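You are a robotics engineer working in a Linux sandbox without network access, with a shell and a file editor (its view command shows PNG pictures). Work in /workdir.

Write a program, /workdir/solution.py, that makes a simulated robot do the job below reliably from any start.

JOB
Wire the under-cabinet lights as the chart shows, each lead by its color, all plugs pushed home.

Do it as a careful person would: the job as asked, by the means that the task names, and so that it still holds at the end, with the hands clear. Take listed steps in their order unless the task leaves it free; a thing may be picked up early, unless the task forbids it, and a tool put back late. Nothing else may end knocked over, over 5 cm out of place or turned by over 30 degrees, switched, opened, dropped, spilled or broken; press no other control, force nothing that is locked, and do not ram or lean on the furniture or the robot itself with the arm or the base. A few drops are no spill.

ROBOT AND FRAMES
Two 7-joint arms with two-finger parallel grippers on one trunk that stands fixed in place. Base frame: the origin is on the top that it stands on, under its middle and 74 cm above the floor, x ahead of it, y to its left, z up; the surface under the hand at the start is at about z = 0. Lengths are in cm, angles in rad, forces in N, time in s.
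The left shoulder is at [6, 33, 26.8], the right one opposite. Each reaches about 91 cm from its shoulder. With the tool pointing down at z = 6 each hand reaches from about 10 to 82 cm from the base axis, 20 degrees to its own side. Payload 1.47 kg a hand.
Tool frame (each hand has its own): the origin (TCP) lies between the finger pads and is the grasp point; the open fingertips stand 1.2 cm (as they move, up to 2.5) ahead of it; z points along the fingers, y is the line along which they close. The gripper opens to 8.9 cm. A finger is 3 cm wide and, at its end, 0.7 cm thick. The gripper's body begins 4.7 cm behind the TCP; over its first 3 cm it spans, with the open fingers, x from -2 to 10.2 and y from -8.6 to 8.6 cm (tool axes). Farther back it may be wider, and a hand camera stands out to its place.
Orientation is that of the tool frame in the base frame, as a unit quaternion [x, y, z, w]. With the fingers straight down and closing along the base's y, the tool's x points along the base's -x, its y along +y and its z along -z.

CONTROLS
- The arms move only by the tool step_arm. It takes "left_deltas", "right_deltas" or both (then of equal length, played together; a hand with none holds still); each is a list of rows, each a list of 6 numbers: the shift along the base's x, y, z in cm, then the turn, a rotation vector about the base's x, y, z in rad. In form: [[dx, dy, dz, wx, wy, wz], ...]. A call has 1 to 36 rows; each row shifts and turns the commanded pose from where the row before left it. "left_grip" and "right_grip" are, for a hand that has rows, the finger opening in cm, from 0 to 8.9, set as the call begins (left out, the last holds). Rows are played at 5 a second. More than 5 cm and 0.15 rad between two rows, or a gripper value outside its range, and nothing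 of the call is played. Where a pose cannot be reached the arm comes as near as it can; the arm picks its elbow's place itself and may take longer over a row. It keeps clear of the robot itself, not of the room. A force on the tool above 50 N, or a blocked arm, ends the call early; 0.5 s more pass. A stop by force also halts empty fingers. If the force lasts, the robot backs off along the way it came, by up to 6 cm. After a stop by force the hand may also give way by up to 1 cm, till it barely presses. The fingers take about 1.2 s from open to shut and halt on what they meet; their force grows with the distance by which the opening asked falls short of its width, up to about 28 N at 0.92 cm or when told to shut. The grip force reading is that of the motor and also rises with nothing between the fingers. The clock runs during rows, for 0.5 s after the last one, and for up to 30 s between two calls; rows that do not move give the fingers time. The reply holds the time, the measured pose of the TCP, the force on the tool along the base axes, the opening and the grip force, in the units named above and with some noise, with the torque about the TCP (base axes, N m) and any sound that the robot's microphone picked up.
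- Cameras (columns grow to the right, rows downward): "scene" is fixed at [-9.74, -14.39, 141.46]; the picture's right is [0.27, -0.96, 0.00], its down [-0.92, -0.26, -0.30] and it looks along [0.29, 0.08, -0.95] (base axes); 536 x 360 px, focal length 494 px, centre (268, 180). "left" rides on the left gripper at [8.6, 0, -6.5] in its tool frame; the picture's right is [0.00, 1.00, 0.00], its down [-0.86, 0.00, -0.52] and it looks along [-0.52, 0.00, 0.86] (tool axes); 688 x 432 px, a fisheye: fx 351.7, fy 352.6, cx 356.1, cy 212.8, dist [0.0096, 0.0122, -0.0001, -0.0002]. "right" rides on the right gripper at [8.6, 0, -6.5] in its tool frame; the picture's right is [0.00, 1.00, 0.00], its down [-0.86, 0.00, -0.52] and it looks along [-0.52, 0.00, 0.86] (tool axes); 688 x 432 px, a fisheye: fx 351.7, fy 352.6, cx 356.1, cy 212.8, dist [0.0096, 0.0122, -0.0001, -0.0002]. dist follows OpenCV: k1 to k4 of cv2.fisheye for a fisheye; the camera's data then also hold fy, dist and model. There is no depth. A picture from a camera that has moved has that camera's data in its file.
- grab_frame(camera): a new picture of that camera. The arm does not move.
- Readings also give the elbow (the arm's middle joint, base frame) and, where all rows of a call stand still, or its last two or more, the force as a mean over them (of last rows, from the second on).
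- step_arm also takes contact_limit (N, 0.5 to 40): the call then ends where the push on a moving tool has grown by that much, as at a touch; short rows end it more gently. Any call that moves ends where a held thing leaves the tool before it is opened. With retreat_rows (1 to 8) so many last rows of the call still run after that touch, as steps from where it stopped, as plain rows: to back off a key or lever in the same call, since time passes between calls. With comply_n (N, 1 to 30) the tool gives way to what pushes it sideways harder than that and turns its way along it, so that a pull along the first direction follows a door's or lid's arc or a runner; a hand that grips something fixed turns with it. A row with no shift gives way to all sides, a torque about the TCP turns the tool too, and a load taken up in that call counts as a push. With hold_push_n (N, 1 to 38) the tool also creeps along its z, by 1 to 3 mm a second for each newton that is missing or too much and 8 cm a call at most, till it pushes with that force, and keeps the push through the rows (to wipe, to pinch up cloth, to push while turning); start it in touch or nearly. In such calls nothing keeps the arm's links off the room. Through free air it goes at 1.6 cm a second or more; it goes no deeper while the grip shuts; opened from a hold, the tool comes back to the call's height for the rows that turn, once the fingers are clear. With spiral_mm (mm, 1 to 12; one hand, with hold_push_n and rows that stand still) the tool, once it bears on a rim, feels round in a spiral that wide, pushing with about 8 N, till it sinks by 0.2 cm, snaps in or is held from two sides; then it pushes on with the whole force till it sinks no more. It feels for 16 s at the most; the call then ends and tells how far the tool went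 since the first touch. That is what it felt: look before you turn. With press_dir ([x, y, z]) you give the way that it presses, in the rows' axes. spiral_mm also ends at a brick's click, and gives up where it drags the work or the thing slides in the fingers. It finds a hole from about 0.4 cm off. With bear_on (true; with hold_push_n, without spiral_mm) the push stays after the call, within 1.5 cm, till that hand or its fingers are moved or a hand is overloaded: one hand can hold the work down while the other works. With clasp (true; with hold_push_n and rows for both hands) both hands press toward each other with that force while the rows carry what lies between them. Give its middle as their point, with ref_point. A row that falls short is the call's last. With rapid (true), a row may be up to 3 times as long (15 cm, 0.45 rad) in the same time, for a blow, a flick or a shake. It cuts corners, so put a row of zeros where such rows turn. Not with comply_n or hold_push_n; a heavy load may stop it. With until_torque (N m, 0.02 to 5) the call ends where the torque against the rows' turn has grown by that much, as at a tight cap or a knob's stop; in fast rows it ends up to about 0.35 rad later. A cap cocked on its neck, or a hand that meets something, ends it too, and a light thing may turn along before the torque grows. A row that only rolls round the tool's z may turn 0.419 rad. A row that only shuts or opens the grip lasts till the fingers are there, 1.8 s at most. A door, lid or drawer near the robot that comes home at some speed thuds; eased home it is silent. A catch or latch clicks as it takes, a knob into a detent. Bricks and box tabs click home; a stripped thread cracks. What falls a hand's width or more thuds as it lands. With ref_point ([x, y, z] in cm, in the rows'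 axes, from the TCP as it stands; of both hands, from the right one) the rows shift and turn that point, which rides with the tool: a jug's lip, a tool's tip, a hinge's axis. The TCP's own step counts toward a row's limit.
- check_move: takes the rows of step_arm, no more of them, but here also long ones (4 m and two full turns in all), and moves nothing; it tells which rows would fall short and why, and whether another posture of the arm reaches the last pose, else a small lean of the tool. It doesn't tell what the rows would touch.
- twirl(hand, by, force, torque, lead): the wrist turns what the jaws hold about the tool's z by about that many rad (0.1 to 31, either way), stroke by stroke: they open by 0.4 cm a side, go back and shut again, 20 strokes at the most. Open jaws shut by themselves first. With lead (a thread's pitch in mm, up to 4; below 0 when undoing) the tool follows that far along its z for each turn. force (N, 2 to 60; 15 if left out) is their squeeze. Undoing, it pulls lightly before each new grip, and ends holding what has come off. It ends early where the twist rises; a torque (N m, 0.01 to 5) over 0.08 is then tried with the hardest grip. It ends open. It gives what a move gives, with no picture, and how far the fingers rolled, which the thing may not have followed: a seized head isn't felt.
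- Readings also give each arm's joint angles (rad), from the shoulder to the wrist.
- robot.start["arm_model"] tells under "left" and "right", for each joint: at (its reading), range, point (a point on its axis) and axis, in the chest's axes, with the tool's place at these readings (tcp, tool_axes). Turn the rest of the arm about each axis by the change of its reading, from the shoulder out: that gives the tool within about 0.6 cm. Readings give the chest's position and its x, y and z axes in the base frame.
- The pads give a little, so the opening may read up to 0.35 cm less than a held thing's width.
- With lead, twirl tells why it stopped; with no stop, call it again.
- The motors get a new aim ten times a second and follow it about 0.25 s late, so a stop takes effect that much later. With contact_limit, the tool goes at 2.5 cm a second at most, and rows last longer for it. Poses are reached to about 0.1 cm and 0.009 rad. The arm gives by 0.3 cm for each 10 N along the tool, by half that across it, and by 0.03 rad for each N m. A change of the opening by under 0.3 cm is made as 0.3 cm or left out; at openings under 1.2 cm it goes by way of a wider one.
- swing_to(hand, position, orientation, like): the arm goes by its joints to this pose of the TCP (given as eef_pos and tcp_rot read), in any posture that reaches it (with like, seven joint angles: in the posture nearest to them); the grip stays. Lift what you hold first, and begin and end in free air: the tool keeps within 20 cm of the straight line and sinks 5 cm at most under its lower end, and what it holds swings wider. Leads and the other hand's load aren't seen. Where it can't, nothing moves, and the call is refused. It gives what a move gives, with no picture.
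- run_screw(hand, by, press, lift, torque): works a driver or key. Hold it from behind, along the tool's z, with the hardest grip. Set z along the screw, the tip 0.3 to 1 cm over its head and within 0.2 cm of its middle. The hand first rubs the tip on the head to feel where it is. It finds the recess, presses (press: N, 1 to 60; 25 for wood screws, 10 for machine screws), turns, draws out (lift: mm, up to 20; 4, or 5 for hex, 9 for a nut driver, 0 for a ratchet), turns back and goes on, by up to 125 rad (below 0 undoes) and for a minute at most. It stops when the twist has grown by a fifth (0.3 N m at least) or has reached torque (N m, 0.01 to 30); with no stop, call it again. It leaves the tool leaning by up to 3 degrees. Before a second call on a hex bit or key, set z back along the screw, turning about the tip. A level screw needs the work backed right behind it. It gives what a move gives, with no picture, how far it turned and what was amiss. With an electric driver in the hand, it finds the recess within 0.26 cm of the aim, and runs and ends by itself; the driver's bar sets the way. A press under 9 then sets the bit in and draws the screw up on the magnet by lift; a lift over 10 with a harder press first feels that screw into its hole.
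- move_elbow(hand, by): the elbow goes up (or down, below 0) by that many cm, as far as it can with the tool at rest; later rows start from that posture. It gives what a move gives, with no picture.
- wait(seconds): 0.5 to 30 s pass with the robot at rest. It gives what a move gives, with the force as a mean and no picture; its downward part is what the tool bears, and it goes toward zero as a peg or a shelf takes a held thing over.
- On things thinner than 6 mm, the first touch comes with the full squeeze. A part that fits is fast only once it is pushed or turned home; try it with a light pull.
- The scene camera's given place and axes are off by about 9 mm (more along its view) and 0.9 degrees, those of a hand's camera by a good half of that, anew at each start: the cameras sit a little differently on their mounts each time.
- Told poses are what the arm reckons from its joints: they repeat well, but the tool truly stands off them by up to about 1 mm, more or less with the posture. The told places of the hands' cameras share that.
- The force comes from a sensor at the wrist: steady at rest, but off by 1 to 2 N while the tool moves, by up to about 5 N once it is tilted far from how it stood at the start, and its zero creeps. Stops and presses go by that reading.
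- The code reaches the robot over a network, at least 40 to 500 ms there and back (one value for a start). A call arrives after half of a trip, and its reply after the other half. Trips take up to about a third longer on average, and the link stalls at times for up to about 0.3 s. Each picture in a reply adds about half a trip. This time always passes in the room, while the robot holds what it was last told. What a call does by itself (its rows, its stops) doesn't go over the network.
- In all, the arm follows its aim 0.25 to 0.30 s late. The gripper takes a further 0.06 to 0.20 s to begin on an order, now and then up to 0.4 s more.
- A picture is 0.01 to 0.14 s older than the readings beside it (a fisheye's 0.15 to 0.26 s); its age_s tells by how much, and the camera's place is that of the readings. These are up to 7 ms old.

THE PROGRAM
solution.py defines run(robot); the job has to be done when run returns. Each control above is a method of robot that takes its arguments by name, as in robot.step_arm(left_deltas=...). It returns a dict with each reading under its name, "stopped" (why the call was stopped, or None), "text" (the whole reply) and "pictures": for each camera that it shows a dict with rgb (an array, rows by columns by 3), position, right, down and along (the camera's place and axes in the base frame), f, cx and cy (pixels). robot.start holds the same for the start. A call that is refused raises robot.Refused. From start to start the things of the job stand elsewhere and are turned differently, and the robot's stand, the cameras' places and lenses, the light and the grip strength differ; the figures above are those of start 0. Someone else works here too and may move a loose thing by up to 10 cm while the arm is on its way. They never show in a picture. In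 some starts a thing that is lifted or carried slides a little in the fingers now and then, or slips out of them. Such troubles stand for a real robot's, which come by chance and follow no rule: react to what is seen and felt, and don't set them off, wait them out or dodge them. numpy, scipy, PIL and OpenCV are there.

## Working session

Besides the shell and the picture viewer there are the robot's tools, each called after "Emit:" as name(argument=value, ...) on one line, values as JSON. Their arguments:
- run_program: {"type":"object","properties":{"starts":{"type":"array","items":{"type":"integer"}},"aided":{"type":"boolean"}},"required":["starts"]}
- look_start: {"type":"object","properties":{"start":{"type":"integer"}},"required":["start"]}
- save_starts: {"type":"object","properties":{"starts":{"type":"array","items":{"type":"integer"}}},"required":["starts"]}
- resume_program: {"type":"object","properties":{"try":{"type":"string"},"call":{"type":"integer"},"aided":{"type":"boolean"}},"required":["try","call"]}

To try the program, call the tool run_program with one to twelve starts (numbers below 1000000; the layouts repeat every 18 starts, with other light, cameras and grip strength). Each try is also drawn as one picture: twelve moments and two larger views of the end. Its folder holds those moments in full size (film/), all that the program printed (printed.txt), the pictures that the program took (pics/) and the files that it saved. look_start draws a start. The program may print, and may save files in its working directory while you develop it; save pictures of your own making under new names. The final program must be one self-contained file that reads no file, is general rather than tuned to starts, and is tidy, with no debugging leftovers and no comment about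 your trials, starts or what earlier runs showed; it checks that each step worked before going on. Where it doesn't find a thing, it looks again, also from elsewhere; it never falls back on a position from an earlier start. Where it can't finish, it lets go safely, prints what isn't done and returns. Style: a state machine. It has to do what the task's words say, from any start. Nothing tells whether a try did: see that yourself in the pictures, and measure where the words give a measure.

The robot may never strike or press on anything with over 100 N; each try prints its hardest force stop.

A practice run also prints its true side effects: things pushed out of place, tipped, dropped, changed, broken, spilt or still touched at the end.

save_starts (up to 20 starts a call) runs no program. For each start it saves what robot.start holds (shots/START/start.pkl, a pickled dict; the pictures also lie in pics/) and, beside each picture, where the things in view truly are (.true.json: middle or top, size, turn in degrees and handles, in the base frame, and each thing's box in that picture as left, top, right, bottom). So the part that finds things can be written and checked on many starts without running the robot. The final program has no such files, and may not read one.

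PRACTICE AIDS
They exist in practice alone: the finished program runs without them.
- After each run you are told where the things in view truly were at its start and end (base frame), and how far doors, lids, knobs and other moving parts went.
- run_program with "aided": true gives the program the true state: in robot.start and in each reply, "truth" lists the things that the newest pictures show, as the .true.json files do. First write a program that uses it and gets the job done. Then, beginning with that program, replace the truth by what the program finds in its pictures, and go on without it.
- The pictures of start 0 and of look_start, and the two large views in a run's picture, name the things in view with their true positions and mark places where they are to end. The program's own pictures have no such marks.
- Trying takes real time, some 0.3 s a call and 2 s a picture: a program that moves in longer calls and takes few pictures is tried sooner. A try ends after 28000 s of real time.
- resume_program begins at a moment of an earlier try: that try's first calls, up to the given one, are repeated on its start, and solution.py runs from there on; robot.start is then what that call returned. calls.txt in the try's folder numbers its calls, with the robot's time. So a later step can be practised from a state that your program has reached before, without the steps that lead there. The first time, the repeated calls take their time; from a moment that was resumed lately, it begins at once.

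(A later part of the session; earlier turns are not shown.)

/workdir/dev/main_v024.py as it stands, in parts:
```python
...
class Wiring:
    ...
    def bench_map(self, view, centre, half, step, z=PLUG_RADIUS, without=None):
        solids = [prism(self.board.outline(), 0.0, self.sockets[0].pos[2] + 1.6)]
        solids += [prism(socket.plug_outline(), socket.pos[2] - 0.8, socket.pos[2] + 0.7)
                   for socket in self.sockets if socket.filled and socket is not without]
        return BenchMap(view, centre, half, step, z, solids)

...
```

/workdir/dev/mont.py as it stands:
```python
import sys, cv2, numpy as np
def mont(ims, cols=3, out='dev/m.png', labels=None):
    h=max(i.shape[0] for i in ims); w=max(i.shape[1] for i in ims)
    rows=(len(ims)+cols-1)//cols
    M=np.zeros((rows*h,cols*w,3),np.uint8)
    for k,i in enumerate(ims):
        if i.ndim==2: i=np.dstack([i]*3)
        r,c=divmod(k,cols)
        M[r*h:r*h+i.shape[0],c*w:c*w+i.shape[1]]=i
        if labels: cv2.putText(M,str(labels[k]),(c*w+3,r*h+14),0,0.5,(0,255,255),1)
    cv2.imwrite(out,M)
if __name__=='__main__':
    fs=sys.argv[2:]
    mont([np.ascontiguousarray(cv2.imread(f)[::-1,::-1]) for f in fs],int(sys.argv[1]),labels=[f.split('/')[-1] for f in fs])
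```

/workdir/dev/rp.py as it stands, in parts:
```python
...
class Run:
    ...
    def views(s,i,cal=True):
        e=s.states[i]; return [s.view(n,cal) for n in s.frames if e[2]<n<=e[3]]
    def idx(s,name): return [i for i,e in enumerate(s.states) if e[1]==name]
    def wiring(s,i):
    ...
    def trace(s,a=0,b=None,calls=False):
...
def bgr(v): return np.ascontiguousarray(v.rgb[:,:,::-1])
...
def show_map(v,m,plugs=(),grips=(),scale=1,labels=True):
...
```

Emit:
run_program(starts=[242,243,244,245,247,248,249,250,251,252,253,264], aided=true)

```text
start 242: the program ran to its end; ended at 1261 s after 573 calls; force stops 0; side effects: none; picture: runs/024_start242/film.png
truly, at the start (base frame, cm): yellow lead middle [26.4, 33.0, 0.3]; yellow plug middle [37.1, 38.0, 0.6], turned -79.0 degrees; yellow plug middle [38.2, 32.1, 0.6], turned -79.0 degrees; black lead middle [22.2, 18.4, 0.3]; black plug middle [33.7, 16.0, 0.6], turned -116.0 degrees; black plug middle [31.1, 10.7, 0.6], turned -116.0 degrees; red lead middle [21.8, -0.3, 0.3]; red plug middle [33.3, 2.6, 0.6], turned -90.0 degrees; red plug middle [33.2, -3.4, 0.6], turned -90.0 degrees; blue lead middle [17.7, -9.4, 0.3]; blue plug middle [29.4, -7.5, 0.6], turned -95.0 degrees; blue plug middle [28.8, -13.4, 0.6], turned -95.0 degrees; green lead middle [15.5, -21.7, 0.3]; green plug middle [27.3, -22.2, 0.6], turned -107.0 degrees; green plug middle [25.5, -27.9, 0.6], turned -107.0 degrees; wiring chart middle [71.3, 5.3, 13.3], turned -90.0 degrees
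truly, at the end (base frame, cm): yellow lead middle [31.5, 22.1, 2.0]; yellow plug middle [41.1, 34.4, 3.2], turned -88.0 degrees; yellow plug middle [41.1, 10.1, 3.2], turned -89.0 degrees; black lead middle [30.0, 19.2, 1.5]; black plug middle [41.1, 24.5, 3.2], turned -89.0 degrees; black plug middle [41.1, 14.3, 3.2], turned -89.0 degrees; red lead middle [29.9, -3.0, 1.5]; red plug middle [41.1, 1.7, 3.2], turned -90.0 degrees; red plug middle [41.1, -8.0, 3.2], turned -90.0 degrees; blue lead middle [31.2, -5.5, 1.9]; blue plug middle [41.1, 5.9, 3.2], turned -89.0 degrees; blue plug middle [41.1, -16.9, 3.2], turned -90.0 degrees; green lead middle [32.3, -28.3, 2.2]; green plug middle [41.1, -21.1, 3.2], turned -90.0 degrees; green plug middle [41.1, -30.5, 3.3], turned -6.0 degrees; bumper holder middle [17.0, 87.2, 0.8], turned 0.0 degrees
All 10 plugs are home.
..... SagcD SagcP Sag SagcD SagcD SMgLD SagcP SagcD SagcD SagcP SagcP SagcD SagcD SagcP SagcD SagcP SagcP SagcP SagcP SMgLD SagcD SagcP S IRRRRRRRRR I.
slide@58 drop@66 miss@95 drop@115 drop@133 drop@197 drop@214 drop@274 drop@292 drop@329 drop@452

start 243: the program ran to its end; ended at 977 s after 415 calls; force stops 0; side effects: none; picture: runs/024_start243/film.png
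truly, at the start (base frame, cm): yellow lead middle [25.6, 40.9, 0.3]; yellow plug middle [37.4, 41.6, 0.6], turned -101.0 degrees; yellow plug middle [36.2, 35.7, 0.6], turned -101.0 degrees; black lead middle [22.7, 31.2, 0.3]; black plug middle [34.5, 32.1, 0.6], turned -101.0 degrees; black plug middle [33.4, 26.2, 0.6], turned -101.0 degrees; red lead middle [24.9, 11.7, 0.3]; red plug middle [35.1, 17.7, 0.6], turned -74.0 degrees; red plug middle [36.7, 11.9, 0.6], turned -74.0 degrees; blue lead middle [19.8, -4.3, 0.4]; blue plug middle [30.8, 0.2, 0.6], turned -84.0 degrees; blue plug middle [31.5, -5.8, 0.6], turned -83.0 degrees; green lead middle [25.7, -7.7, 0.3]; green plug middle [36.5, -12.5, 0.6], turned -129.0 degrees; green plug middle [32.7, -17.2, 0.6], turned -127.0 degrees; wiring chart middle [70.9, 12.0, 13.3], turned -90.0 degrees
truly, at the end (base frame, cm): yellow lead middle [31.5, 32.3, 1.9]; yellow plug middle [41.1, 44.5, 3.2], turned -90.0 degrees; yellow plug middle [41.1, 20.1, 3.2], turned -90.0 degrees; black lead middle [30.0, 29.0, 1.5]; black plug middle [41.1, 34.5, 3.2], turned -90.0 degrees; black plug middle [41.1, 24.3, 3.2], turned -90.0 degrees; red lead middle [29.9, 6.9, 1.5]; red plug middle [41.1, 11.7, 3.2], turned -90.0 degrees; red plug middle [41.1, 2.0, 3.2], turned -89.0 degrees; blue lead middle [31.2, 4.6, 1.9]; blue plug middle [41.1, 15.9, 3.2], turned -90.0 degrees; blue plug middle [41.1, -6.9, 3.2], turned -90.0 degrees; green lead middle [29.9, -16.0, 1.6]; green plug middle [41.1, -11.1, 3.2], turned -90.0 degrees; green plug middle [41.1, -20.5, 3.2], turned -90.0 degrees
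All 10 plugs are home.
..... Sag SagcD SagcP SagcP SagcP SagcP SM SagcP SMgLD SagcP SagcP SagcP SagcP SagcP S IRRRRRRRRR I.
miss@58 drop@77

start 244: the program ran to its end; ended at 999 s after 461 calls; force stops 0; side effects: none; picture: runs/024_start244/film.png
truly, at the start (base frame, cm): yellow lead middle [13.2, 16.4, 0.3]; yellow plug middle [24.8, 18.8, 0.6], turned -93.0 degrees; yellow plug middle [24.5, 12.8, 0.6], turned -93.0 degrees; black lead middle [13.4, 7.1, 0.4]; black plug middle [25.0, 9.6, 0.6], turned -92.0 degrees; black plug middle [24.6, 3.6, 0.7], turned -93.0 degrees; red lead middle [21.5, -0.8, 0.3]; red plug middle [32.3, -5.6, 0.6], turned -129.0 degrees; red plug middle [28.6, -10.3, 0.6], turned -129.0 degrees; blue lead middle [21.4, -20.9, 0.3]; blue plug middle [32.5, -18.5, 0.6], turned -95.0 degrees; blue plug middle [33.1, -24.5, 0.6], turned -94.0 degrees; green lead middle [13.6, -20.9, 0.4]; green plug middle [25.4, -19.1, 0.6], turned -96.0 degrees; green plug middle [24.5, -25.0, 0.6], turned -92.0 degrees; wiring chart middle [65.9, -3.0, 13.3], turned -90.0 degrees
truly, at the end (base frame, cm): yellow lead middle [26.5, 17.4, 1.6]; yellow plug middle [36.1, 29.5, 3.2], turned -90.0 degrees; yellow plug middle [36.1, 5.1, 3.2], turned -91.0 degrees; black lead middle [24.9, 14.7, 1.6]; black plug middle [36.1, 19.6, 3.2], turned -92.0 degrees; black plug middle [36.1, 9.3, 3.2], turned -91.0 degrees; red lead middle [24.9, -8.2, 1.5]; red plug middle [36.1, -3.3, 3.2], turned -90.0 degrees; red plug middle [36.1, -13.0, 3.2], turned -90.0 degrees; blue lead middle [26.2, -10.5, 2.0]; blue plug middle [36.1, 0.9, 3.2], turned -90.0 degrees; blue plug middle [36.1, -21.9, 3.2], turned -90.0 degrees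; green lead middle [24.9, -30.4, 1.6]; green plug middle [36.1, -26.1, 3.2], turned -90.0 degrees; green plug middle [36.1, -35.5, 3.3], turned -90.0 degrees; bumper holder middle [12.0, 82.2, 0.8], turned 0.0 degrees
All 10 plugs are home.
..... SagcP SagcP SMgLD SagcD SagcP SagcP SagcD SagcP SagcPcD SagcP SagcP SagcP SMgLD SagcP SagcP S IRRRRRRRRR I.
drop@130 slide@180 drop@187 slide@217 drop@232 slide@242 slide@282

start 245: the program ran to its end; ended at 885 s after 399 calls; force stops 0; side effects: none; picture: runs/024_start245/film.png
truly, at the start (base frame, cm): yellow lead middle [23.6, 31.9, 0.3]; yellow plug middle [35.2, 29.7, 0.6], turned -115.0 degrees; yellow plug middle [32.7, 24.3, 0.6], turned -115.0 degrees; black lead middle [24.4, 17.9, 0.3]; black plug middle [36.1, 18.7, 0.6], turned -101.0 degrees; black plug middle [35.0, 12.8, 0.6], turned -101.0 degrees; red lead middle [22.0, -2.9, 0.3]; red plug middle [29.4, 6.3, 0.6], turned -53.0 degrees; red plug middle [32.9, 1.5, 0.6], turned -53.0 degrees; blue lead middle [20.2, -13.4, 0.3]; blue plug middle [33.4, -13.3, 0.6], turned -96.0 degrees; blue plug middle [29.1, -16.8, 0.6], turned -84.0 degrees; green lead middle [22.5, -23.2, 0.3]; green plug middle [33.2, -26.8, 0.6], turned -123.0 degrees; green plug middle [30.8, -32.2, 0.6], turned -127.0 degrees; wiring chart middle [70.9, 2.0, 13.3], turned -90.0 degrees
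truly, at the end (base frame, cm): yellow lead middle [31.5, 22.3, 1.9]; yellow plug middle [41.1, 34.5, 3.2], turned -89.0 degrees; yellow plug middle [41.1, 10.1, 3.2], turned -90.0 degrees; black lead middle [30.0, 19.0, 1.5]; black plug middle [41.1, 24.5, 3.2], turned -90.0 degrees; black plug middle [41.1, 14.3, 3.2], turned -90.0 degrees; red lead middle [29.9, -3.1, 1.5]; red plug middle [41.1, 1.7, 3.2], turned -90.0 degrees; red plug middle [41.1, -8.0, 3.2], turned -90.0 degrees; blue lead middle [31.2, -5.5, 1.9]; blue plug middle [41.1, 5.9, 3.2], turned -89.0 degrees; blue plug middle [41.1, -16.9, 3.2], turned -90.0 degrees; green lead middle [29.9, -25.6, 1.7]; green plug middle [41.1, -21.1, 3.2], turned -90.0 degrees; green plug middle [41.1, -30.5, 3.3], turned -90.0 degrees; bumper holder middle [17.0, 87.2, 0.8], turned 0.0 degrees
All 10 plugs are home.
..... SMgLD SagcP SagcP SagcP SMg SagcP SagcP SagcP SagcP SagcP SagcP SagcP S IRRRRRRRRR I.
slide@86 slide@105 slide@262

start 247: the program ran to its end; ended at 1230 s after 495 calls; force stops 0; side effects: none; picture: runs/024_start247/film.png
truly, at the start (base frame, cm): yellow lead middle [22.6, 18.2, 0.3]; yellow plug middle [32.2, 24.9, 0.6], turned -70.0 degrees; yellow plug middle [34.3, 19.3, 0.6], turned -70.0 degrees; black lead middle [25.9, 6.6, 0.3]; black plug middle [36.8, 11.1, 0.6], turned -83.0 degrees; black plug middle [37.6, 5.1, 0.6], turned -83.0 degrees; red lead middle [23.6, -8.5, 0.4]; red plug middle [32.3, -0.1, 0.6], turned -60.0 degrees; red plug middle [34.5, -5.0, 0.6], turned -59.0 degrees; blue lead middle [24.4, -18.5, 0.5]; blue plug middle [36.0, -18.9, 0.6], turned -105.0 degrees; blue plug middle [34.6, -24.7, 0.6], turned -106.0 degrees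; green lead middle [23.7, -37.4, 0.3]; green plug middle [34.2, -32.0, 0.6], turned -78.0 degrees; green plug middle [35.5, -37.9, 0.6], turned -78.0 degrees; downlight box middle [72.0, -50.0, 3.8], turned -98.0 degrees
truly, at the end (base frame, cm): yellow lead middle [31.5, 17.4, 1.9]; yellow plug middle [41.1, 29.5, 3.2], turned -90.0 degrees; yellow plug middle [41.1, 5.1, 3.2], turned -90.0 degrees; black lead middle [30.0, 14.0, 1.5]; black plug middle [41.1, 19.5, 3.2], turned -90.0 degrees; black plug middle [41.1, 9.3, 3.2], turned -91.0 degrees; red lead middle [31.2, -5.9, 1.6]; red plug middle [41.1, -3.3, 3.1], turned -90.0 degrees; red plug middle [41.1, -13.0, 3.2], turned -90.0 degrees; blue lead middle [31.6, -10.8, 1.9]; blue plug middle [41.1, 0.9, 3.2], turned -90.0 degrees; blue plug middle [41.1, -21.9, 3.2], turned -90.0 degrees; green lead middle [29.9, -30.6, 1.6]; green plug middle [41.1, -26.1, 3.2], turned -90.0 degrees; green plug middle [41.1, -35.5, 3.2], turned -90.0 degrees; bumper holder middle [17.0, 82.2, 0.8], turned 0.0 degrees
All 10 plugs are home.
..... SagcP SagcP SagcP SagcD SagcP SagcP SagcP Sag SagcP SMgLD SagcD Sag SMgLD SagcD SagcP SagcP Sag SagcP S IRRRRRRRRR I.
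drop@123 miss@194 slide@252 drop@260 miss@270 drop@318 slide@328 miss@367

start 248: the program ran to its end; ended at 1603 s after 719 calls; force stops 0; side effects: none; picture: runs/024_start248/film.png
truly, at the start (base frame, cm): yellow lead middle [25.2, 34.4, 0.3]; yellow plug middle [32.5, 43.6, 0.6], turned -53.0 degrees; yellow plug middle [36.1, 38.8, 0.6], turned -53.0 degrees; black lead middle [21.2, 16.8, 0.4]; black plug middle [29.8, 24.7, 0.6], turned -60.0 degrees; black plug middle [32.7, 19.6, 0.6], turned -64.0 degrees; red lead middle [20.7, 10.3, 0.3]; red plug middle [32.0, 12.2, 0.6], turned -96.0 degrees; red plug middle [32.2, 6.5, 0.6], turned -95.0 degrees; blue lead middle [22.6, -0.6, 0.3]; blue plug middle [34.0, 2.2, 0.6], turned -91.0 degrees; blue plug middle [34.0, -3.8, 0.6], turned -91.0 degrees; green lead middle [12.4, -10.3, 0.3]; green plug middle [24.2, -10.0, 0.6], turned -104.0 degrees; green plug middle [22.8, -15.9, 0.6], turned -104.0 degrees; wiring chart middle [71.2, 14.3, 13.3], turned -89.0 degrees
truly, at the end (base frame, cm): yellow lead middle [31.5, 32.3, 2.0]; yellow plug middle [41.1, 44.5, 3.2], turned -89.0 degrees; yellow plug middle [41.1, 20.1, 3.3], turned -90.0 degrees; black lead middle [30.0, 29.5, 1.4]; black plug middle [41.1, 34.5, 3.2], turned -88.0 degrees; black plug middle [41.1, 24.3, 3.1], turned -89.0 degrees; red lead middle [29.9, 6.9, 1.6]; red plug middle [41.1, 11.7, 3.2], turned -90.0 degrees; red plug middle [41.1, 2.0, 3.3], turned -90.0 degrees; blue lead middle [31.4, 4.9, 2.0]; blue plug middle [41.1, 15.9, 3.2], turned -90.0 degrees; blue plug middle [41.1, -6.9, 3.2], turned -90.0 degrees; green lead middle [29.9, -15.6, 1.6]; green plug middle [41.1, -11.1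, 3.2], turned -90.0 degrees; green plug middle [41.1, -20.5, 3.2], turned -90.0 degrees
All 10 plugs are home.
..... SMgLD SagcD SagcP SagcD Sag SagcD SagcD SagcD SagcP SagcD SagcP SagcD SagcP SagcP SagcD SagcD SagcP SagcP SagcD SagcP SMgLD SagcP SagLD SagcD SagcD SagLD SagcD SagcD SagLD SagcP S IRRRRRRRRR I.
drop@91 slide@101 drop@129 miss@139 drop@160 drop@177 slide@187 drop@233 slide@243 drop@272 drop@330 drop@348 slide@397 slide@461 drop@507 drop@525 slide@553 drop@560 drop@578

start 249: the program ran to its end; ended at 1230 s after 524 calls; force stops 0; side effects: none; picture: runs/024_start249/film.png
truly, at the start (base frame, cm): yellow lead middle [22.0, 16.5, 0.3]; yellow plug middle [29.9, 25.2, 0.6], turned -55.0 degrees; yellow plug middle [33.3, 20.3, 0.6], turned -56.0 degrees; black lead middle [19.2, 7.7, 0.4]; black plug middle [28.5, 14.9, 0.6], turned -66.0 degrees; black plug middle [30.9, 9.4, 0.6], turned -69.0 degrees; red lead middle [26.2, -8.9, 0.3]; red plug middle [36.9, -3.8, 0.6], turned -79.0 degrees; red plug middle [38.0, -9.7, 0.6], turned -79.0 degrees; blue lead middle [26.3, -27.5, 0.4]; blue plug middle [35.0, -19.2, 0.6], turned -59.0 degrees; blue plug middle [37.5, -24.7, 0.6], turned -61.0 degrees; green lead middle [22.7, -33.2, 0.3]; green plug middle [33.9, -35.4, 0.6], turned -115.0 degrees; green plug middle [32.3, -40.1, 0.6], turned -113.0 degrees; downlight box middle [72.0, -50.0, 3.8], turned -98.0 degrees
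truly, at the end (base frame, cm): yellow lead middle [31.6, 17.3, 1.7]; yellow plug middle [41.1, 29.5, 3.2], turned -90.0 degrees; yellow plug middle [41.1, 5.1, 3.2], turned -90.0 degrees; black lead middle [30.0, 14.1, 1.5]; black plug middle [41.1, 19.5, 3.2], turned -90.0 degrees; black plug middle [41.1, 9.3, 3.2], turned -90.0 degrees; red lead middle [29.9, -8.1, 1.5]; red plug middle [41.1, -3.3, 3.2], turned -90.0 degrees; red plug middle [41.1, -13.0, 3.2], turned -90.0 degrees; blue lead middle [31.2, -10.4, 2.0]; blue plug middle [41.1, 0.9, 3.2], turned -90.0 degrees; blue plug middle [41.1, -21.9, 3.3], turned -90.0 degrees; green lead middle [29.9, -31.1, 1.5]; green plug middle [41.1, -26.1, 3.1], turned -90.0 degrees; green plug middle [41.1, -35.5, 3.2], turned -90.0 degrees; bumper holder middle [17.0, 82.2, 0.8], turned 0.0 degrees
All 10 plugs are home.
..... SagcP SagcP SagcP SagcP SMgLD SMgLD SagcP SagcP Sag SagcD SagcP SagcP SaMagLD SagcP SagcD SagLD SagcD SagcD SagcP S IRRRRRRRRR I.
slide@58 miss@225 drop@245 drop@348 drop@382 drop@399

start 250: the program ran to its end; ended at 1195 s after 479 calls; force stops 0; side effects: none; picture: runs/024_start250/film.png
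truly, at the start (base frame, cm): yellow lead middle [12.0, 14.3, 0.3]; yellow plug middle [22.8, 19.1, 0.6], turned -81.0 degrees; yellow plug middle [23.8, 13.2, 0.7], turned -81.0 degrees; black lead middle [26.2, 13.3, 0.3]; black plug middle [37.2, 17.4, 0.6], turned -84.0 degrees; black plug middle [37.8, 11.5, 0.6], turned -84.0 degrees; red lead middle [23.7, -0.7, 0.3]; red plug middle [35.4, -2.5, 0.6], turned -113.0 degrees; red plug middle [33.0, -8.0, 0.6], turned -113.0 degrees; blue lead middle [23.1, -18.0, 0.3]; blue plug middle [34.3, -21.8, 0.6], turned -123.0 degrees; blue plug middle [31.0, -26.8, 0.6], turned -123.0 degrees; green lead middle [17.3, -42.7, 0.3]; green plug middle [26.6, -35.5, 0.6], turned -67.0 degrees; green plug middle [28.9, -41.0, 0.6], turned -67.0 degrees; wiring chart middle [71.8, -6.7, 13.3], turned -90.0 degrees
truly, at the end (base frame, cm): yellow lead middle [31.5, 12.3, 2.0]; yellow plug middle [41.1, 24.5, 3.2], turned -90.0 degrees; yellow plug middle [41.1, 0.1, 3.2], turned -90.0 degrees; black lead middle [30.0, 9.6, 1.5]; black plug middle [41.1, 14.5, 3.2], turned -90.0 degrees; black plug middle [41.1, 4.3, 3.2], turned -90.0 degrees; red lead middle [29.9, -13.1, 1.5]; red plug middle [41.1, -8.3, 3.2], turned -90.0 degrees; red plug middle [41.1, -18.0, 3.2], turned -90.0 degrees; blue lead middle [31.2, -15.4, 1.9]; blue plug middle [41.1, -4.1, 3.2], turned -90.0 degrees; blue plug middle [41.1, -26.9, 3.2], turned -90.0 degrees; green lead middle [29.9, -35.9, 1.6]; green plug middle [41.1, -31.1, 3.2], turned -90.0 degrees; green plug middle [41.1, -40.5, 3.2], turned -90.0 degrees; bumper holder middle [17.0, 77.2, 0.8], turned 0.0 degrees
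All 10 plugs are home.
..... SMgLD SagcD Sag SagcP SagcP SagcP SagcP Sag SagcP SagcP SagcP SagcD Sag SagLD SagcP SagcP SagLD SagcP S IRRRRRRRRR I.
slide@83 drop@90 miss@100 miss@192 slide@204 drop@269 miss@279

start 251: the program ran to its end; ended at 1070 s after 467 calls; force stops 0; side effects: none; picture: runs/024_start251/film.png
truly, at the start (base frame, cm): yellow lead middle [26.1, 33.5, 0.3]; yellow plug middle [37.6, 36.3, 0.6], turned -91.0 degrees; yellow plug middle [37.5, 30.3, 0.6], turned -91.0 degrees; black lead middle [25.6, 13.0, 0.3]; black plug middle [36.8, 16.6, 0.6], turned -87.0 degrees; black plug middle [37.1, 10.6, 0.6], turned -87.0 degrees; red lead middle [25.3, 0.5, 0.5]; red plug middle [35.3, 6.7, 0.6], turned -73.0 degrees; red plug middle [37.0, 1.3, 0.7], turned -73.0 degrees; blue lead middle [25.9, -1.9, 0.4]; blue plug middle [37.1, -5.0, 0.6], turned -117.0 degrees; blue plug middle [34.4, -10.3, 0.6], turned -122.0 degrees; green lead middle [26.9, -35.9, 0.3]; green plug middle [37.6, -31.1, 0.6], turned -81.0 degrees; green plug middle [38.6, -37.0, 0.6], turned -81.0 degrees; electrical box middle [73.0, 49.0, 3.5], turned -80.0 degrees
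truly, at the end (base frame, cm): yellow lead middle [31.5, 22.3, 1.9]; yellow plug middle [41.1, 34.5, 3.2], turned -90.0 degrees; yellow plug middle [41.1, 10.1, 3.2], turned -90.0 degrees; black lead middle [30.0, 19.5, 1.5]; black plug middle [41.1, 24.5, 3.2], turned -90.0 degrees; black plug middle [41.1, 14.3, 3.2], turned -91.0 degrees; red lead middle [29.9, -3.3, 1.5]; red plug middle [41.1, 1.7, 3.2], turned -90.0 degrees; red plug middle [41.1, -8.0, 3.2], turned -90.0 degrees; blue lead middle [31.3, -5.7, 2.0]; blue plug middle [41.1, 5.9, 3.2], turned -90.0 degrees; blue plug middle [41.1, -16.9, 3.2], turned -89.0 degrees; green lead middle [29.9, -25.7, 1.6]; green plug middle [41.1, -21.1, 3.2], turned -90.0 degrees; green plug middle [41.1, -30.5, 3.2], turned -90.0 degrees; bumper holder middle [17.0, 87.2, 0.8], turned 0.0 degrees
All 10 plugs are home.
..... SMgLD SagcP SMgLD SagcP SagcP SagcP SagcP SagcD SagcP SagcD SagcD SagcP SagcP SagcD SagcP SagcP S IRRRRRRRRR I.
slide@186 drop@213 slide@242 drop@268 drop@324

start 252: the program ran to its end; ended at 1158 s after 488 calls; force stops 0; side effects: none; picture: runs/024_start252/film.png
truly, at the start (base frame, cm): yellow lead middle [18.8, 20.0, 0.3]; yellow plug middle [30.6, 20.7, 0.6], turned -101.0 degrees; yellow plug middle [29.4, 14.8, 0.6], turned -101.0 degrees; black lead middle [14.0, -2.3, 0.3]; black plug middle [25.7, -0.5, 0.6], turned -96.0 degrees; black plug middle [25.1, -6.4, 0.6], turned -96.0 degrees; red lead middle [23.0, -10.3, 0.3]; red plug middle [34.7, -9.1, 0.6], turned -99.0 degrees; red plug middle [33.8, -15.0, 0.6], turned -99.0 degrees; blue lead middle [19.9, -21.6, 0.3]; blue plug middle [31.7, -20.3, 0.6], turned -98.0 degrees; blue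 plug middle [30.8, -26.2, 0.6], turned -98.0 degrees; green lead middle [26.6, -37.7, 0.3]; green plug middle [37.6, -33.5, 0.6], turned -84.0 degrees; green plug middle [38.3, -39.5, 0.6], turned -84.0 degrees; wiring chart middle [71.8, -9.5, 13.3], turned -90.0 degrees
truly, at the end (base frame, cm): yellow lead middle [31.6, 12.3, 1.6]; yellow plug middle [41.1, 24.5, 3.2], turned -90.0 degrees; yellow plug middle [41.1, 0.1, 3.2], turned -90.0 degrees; black lead middle [29.9, 9.5, 1.6]; black plug middle [41.1, 14.5, 3.2], turned -90.0 degrees; black plug middle [41.1, 4.3, 3.2], turned -90.0 degrees; red lead middle [29.9, -13.7, 1.6]; red plug middle [41.1, -8.3, 3.3], turned -90.0 degrees; red plug middle [41.1, -18.0, 3.2], turned -90.0 degrees; blue lead middle [31.2, -15.4, 1.8]; blue plug middle [41.1, -4.1, 3.2], turned -91.0 degrees; blue plug middle [41.1, -26.9, 3.2], turned -90.0 degrees; green lead middle [29.9, -35.6, 1.6]; green plug middle [41.1, -31.1, 3.2], turned -90.0 degrees; green plug middle [41.1, -40.5, 3.2], turned -91.0 degrees; bumper holder middle [17.0, 77.2, 0.8], turned 0.0 degrees
All 10 plugs are home.
..... SagcD SagcD SMgLD SMgLD SagcD Sag SagcP SagcP SagcP SagcP SagcP SagcD SagcP SagcP SagcP SagcP SagcP S IRRRRRRRRR I.
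slide@58 drop@69 drop@88 drop@158 miss@168 slide@181 drop@287

start 253: the program ran to its end; ended at 1184 s after 502 calls; force stops 0; side effects: none; picture: runs/024_start253/film.png
truly, at the start (base frame, cm): yellow lead middle [26.1, 24.9, 0.3]; yellow plug middle [36.2, 30.9, 0.6], turned -74.0 degrees; yellow plug middle [37.9, 25.2, 0.6], turned -74.0 degrees; black lead middle [18.4, 15.4, 0.3]; black plug middle [30.1, 17.0, 0.6], turned -97.0 degrees; black plug middle [29.3, 11.1, 0.6], turned -97.0 degrees; red lead middle [23.6, -2.7, 0.4]; red plug middle [32.0, 5.3, 0.6], turned -64.0 degrees; red plug middle [35.3, 0.2, 0.7], turned -62.0 degrees; blue lead middle [25.6, -3.9, 0.4]; blue plug middle [37.3, -5.0, 0.6], turned -109.0 degrees; blue plug middle [35.3, -10.6, 0.6], turned -110.0 degrees; green lead middle [20.7, -14.9, 0.3]; green plug middle [31.6, -18.9, 0.6], turned -119.0 degrees; green plug middle [28.5, -23.9, 0.6], turned -127.0 degrees; wiring chart middle [71.6, 3.7, 13.3], turned -90.0 degrees
truly, at the end (base frame, cm): yellow lead middle [31.5, 22.3, 1.7]; yellow plug middle [41.1, 34.5, 3.2], turned -89.0 degrees; yellow plug middle [41.1, 10.1, 3.2], turned -90.0 degrees; black lead middle [30.1, 19.7, 1.5]; black plug middle [41.1, 24.5, 3.2], turned -90.0 degrees; black plug middle [41.1, 14.3, 3.2], turned -90.0 degrees; red lead middle [31.0, -3.6, 2.7]; red plug middle [41.1, -8.0, 3.2], turned 110.0 degrees; red plug middle [41.1, 1.7, 3.2], turned 93.0 degrees; blue lead middle [31.3, -5.5, 1.5]; blue plug middle [41.1, 5.9, 3.2], turned -90.0 degrees; blue plug middle [41.1, -16.9, 3.2], turned -89.0 degrees; green lead middle [29.9, -25.6, 1.6]; green plug middle [41.1, -21.1, 3.2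], turned -90.0 degrees; green plug middle [41.1, -30.5, 3.2], turned -90.0 degrees; bumper holder middle [17.0, 87.2, 0.8], turned 0.0 degrees
All 10 plugs are home.
..... SagcP SagcP SagcP SagcD SagcD SagcD SagcP SagcP SMgLD SagcP SagcP SMgLD SagcD SagcP SagcD SagcP SagcP S IRRRRRRRRRR I.
drop@129 drop@147 drop@166 drop@312 drop@350 slide@380

start 264: the program ran to its end; ended at 1224 s after 556 calls; force stops 0; side effects: none; picture: runs/024_start264/film.png
truly, at the start (base frame, cm): yellow lead middle [23.8, 35.8, 0.3]; yellow plug middle [35.0, 32.4, 0.6], turned -122.0 degrees; yellow plug middle [31.9, 27.3, 0.6], turned -122.0 degrees; black lead middle [20.2, 7.3, 0.6]; black plug middle [28.4, 15.9, 0.6], turned -57.0 degrees; black plug middle [31.4, 10.6, 0.7], turned -59.0 degrees; red lead middle [26.3, 5.9, 0.4]; red plug middle [37.8, 3.6, 0.6], turned -115.0 degrees; red plug middle [35.3, -1.8, 0.6], turned -116.0 degrees; blue lead middle [18.7, -6.7, 0.3]; blue plug middle [30.5, -6.0, 0.6], turned -101.0 degrees; blue plug middle [29.3, -11.9, 0.6], turned -101.0 degrees; green lead middle [25.7, -25.0, 0.3]; green plug middle [37.2, -22.7, 0.6], turned -94.0 degrees; green plug middle [36.9, -28.7, 0.6], turned -94.0 degrees; wiring chart middle [70.9, 2.0, 13.3], turned -90.0 degrees
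truly, at the end (base frame, cm): yellow lead middle [31.5, 22.2, 1.7]; yellow plug middle [41.1, 34.5, 3.2], turned -89.0 degrees; yellow plug middle [41.1, 10.1, 3.2], turned -90.0 degrees; black lead middle [30.4, 19.1, 1.5]; black plug middle [41.1, 24.5, 3.2], turned -90.0 degrees; black plug middle [41.1, 14.3, 3.2], turned -90.0 degrees; red lead middle [29.9, -3.5, 1.6]; red plug middle [41.1, 1.7, 3.3], turned -90.0 degrees; red plug middle [41.1, -8.0, 3.1], turned -90.0 degrees; blue lead middle [31.2, -5.5, 1.8]; blue plug middle [41.1, 5.9, 3.2], turned -90.0 degrees; blue plug middle [41.1, -16.9, 3.2], turned -90.0 degrees; green lead middle [29.9, -25.7, 1.4]; green plug middle [41.1, -21.1, 3.1], turned -90.0 degrees; green plug middle [41.1, -30.5, 3.2], turned -90.0 degrees; bumper holder middle [17.0, 87.2, 0.8], turned 0.0 degrees
All 10 plugs are home.
..... SagcP SagcP SagcP SagcP SagcD SMgLD SMg SagcD Sag SagcD SagcD SagcD SagcP SagcP SagcD SagcP SagcP SagcD SagcP S SMgLD SagcP S IRRRRRRRRR I.
drop@143 drop@210 miss@220 drop@239 drop@256 drop@273 drop@329 drop@385
```

```bash
cd /workdir && python - <<'E'
import sys; sys.path.insert(0,'dev')
from rp import *
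import glob
for d in sorted(glob.glob('runs/023*')+glob.glob('runs/024*')):
    r=Run(d)
    for i,e in enumerate(r.states):
        if e[1]=='grasp' and e[4]=='survey' and e[5]['grip']['kind']=='cord':
            print(d,e[5]['plug']['colour'],{k:np.round(v,2) for k,v in e[5]['grip'].items() if k!='kind'}); r.trace(i,i+1,True)
r=Run('024_start264')
v=r.views(r.idx('study_chart')[0])[0]
a=bgr(v); ims=[cv2.resize(a,None,fx=2,fy=2,interpolation=cv2.INTER_CUBIC)]
i=r.idx('inspect')[-1]; w=r.wiring(i)
row=[]
for v in r.views(i):
    m=w.bench_map(v,(40,w.board.middle[1]+(20 if v.hand=='left' else -20)),(17,20.6),0.06,3.5); row.append(show_map(v,m,[],[],1,False)[0])
ims.append(np.hstack(row)); mont(ims,1)
E
```

```text
runs/023_start234 yellow {'point': array([24.17, 13.27]), 'heading': np.float64(-0.96), 'along': np.float64(-4.22), 'opening': np.float64(1.8), 'z': np.float64(2.65), 'cost': np.float64(2.33), 'slack': np.float64(36.58), 'flip': np.float64(0.0)}
34 grasp [192-201] survey 
      193 379.3 [24.15, 13.21, 14.98] gap 1.85 F [-0.2, 0.0, 0.0]  
      194 383.8 [24.13, 13.34, 6.42] gap 1.85 F [-0.3, 0.2, 0.1]  
      195 385.0 [24.21, 13.27, 6.44] gap 1.85 F [-0.2, -0.1, 0.1]  
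      196 388.1 [24.21, 13.25, 2.67] gap 1.85 F [-0.2, -0.2, 0.0]  
      197 390.3 [24.21, 13.25, 2.67] gap 1.25 F [-0.3, -0.1, 0.1]  
      198 392.1 [24.21, 13.25, 2.67] gap 2.45 F [-0.2, 0.0, 0.1]  
      199 394.1 [24.18, 13.29, 5.22] gap 2.45 F [-0.4, 0.1, 0.0]  
      200 396.2 [24.18, 13.29, 5.21] gap 4.53 F [-0.3, 0.1, -0.1]  
      201 399.5 [24.21, 13.27, 10.98] gap 4.55 F [-0.3, -0.1, -0.3]  
runs/023_start239 green {'point': array([ 22.14, -15.89]), 'heading': np.float64(-0.12), 'along': np.float64(-5.03), 'opening': np.float64(1.8), 'z': np.float64(2.65), 'cost': np.float64(2.35), 'slack': np.float64(11.19), 'flip': np.float64(0.0)}
12 grasp [87-95] survey 
      88 172.7 [22.09, -15.93, 14.97] gap 1.84 F [-0.2, -0.1, 0.1]  
      89 177.9 [22.22, -15.98, 6.41] gap 1.84 F [0.1, -0.1, 0.2]  
      90 179.2 [22.19, -15.87, 6.44] gap 1.84 F [0.1, -0.1, 0.1]  
      91 181.4 [22.16, -15.84, 4.88] gap 1.84 F [-0.4, -0.2, 0.2]  
      92 183.3 [22.1, -15.87, 4.87] gap 3.04 F [-0.1, 0.0, 0.2]  
      93 185.4 [22.09, -15.86, 7.39] gap 3.04 F [-0.2, -0.1, 0.0]  
      94 187.5 [22.1, -15.86, 7.39] gap 4.52 F [-0.3, -0.1, 0.0]  
      95 190.1 [22.11, -15.93, 11.01] gap 4.52 F [0.1, 0.1, 0.2]  
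runs/024_start245 red {'point': array([25.24,  2.37]), 'heading': np.float64(0.8), 'along': np.float64(-5.62), 'opening': np.float64(1.8), 'z': np.float64(2.65), 'cost': np.float64(2.35), 'slack': np.float64(33.31), 'flip': np.float64(0.0)}
27 grasp [153-160] survey 
      154 313.4 [25.27, 2.39, 15.02] gap 1.77 F [0.9, 0.5, 0.4]  
      155 317.9 [25.22, 2.39, 6.51] gap 1.77 F [0.8, 0.6, 0.2]  
      156 320.9 [25.24, 2.4, 2.57] gap 1.77 F [0.8, 0.5, 0.5] stopped in row 12 (left hand): the force on the tool changed 
      157 323.0 [25.23, 2.4, 2.57] gap 2.97 F [0.7, 0.4, 0.6]  
      158 325.0 [25.27, 2.43, 5.06] gap 2.97 F [0.8, 0.4, 0.3]  
      159 327.1 [25.27, 2.43, 5.06] gap 4.55 F [0.9, 0.3, 0.4]  
      160 330.6 [25.28, 2.46, 11.03] gap 4.55 F [0.9, 0.5, 0.0]  
runs/024_start264 blue {'point': array([ 32.16, -15.01]), 'heading': np.float64(-0.02), 'along': np.float64(-4.08), 'opening': np.float64(1.8), 'z': np.float64(2.65), 'cost': np.float64(2.27), 'slack': np.float64(40.62), 'flip': np.float64(0.0)}
37 grasp [187-196] survey 
      188 392.7 [32.12, -15.01, 15.05] gap 1.79 F [-0.2, 0.1, 0.3]  
      189 397.2 [32.15, -14.99, 6.35] gap 1.79 F [0.4, 0.1, 0.2]  
      190 398.4 [32.15, -14.99, 6.47] gap 1.79 F [0.4, 0.2, 0.1]  
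      191 401.4 [32.08, -15.02, 2.7] gap 1.79 F [-0.1, 0.0, 0.3]  
      192 403.7 [32.08, -15.02, 2.7] gap 1.23 F [-0.1, 0.0, 0.5]  
      193 405.5 [32.08, -15.02, 2.7] gap 2.44 F [0.0, 0.0, 0.3]  
      194 407.6 [32.13, -15.01, 5.2] gap 2.44 F [0.1, 0.1, 0.0]  
      195 409.6 [32.13, -15.01, 5.19] gap 4.52 F [0.1, -0.1, 0.0]  
      196 413.0 [32.13, -15.03, 11.04] gap 4.52 F [0.2, 0.1, 0.1]  
```

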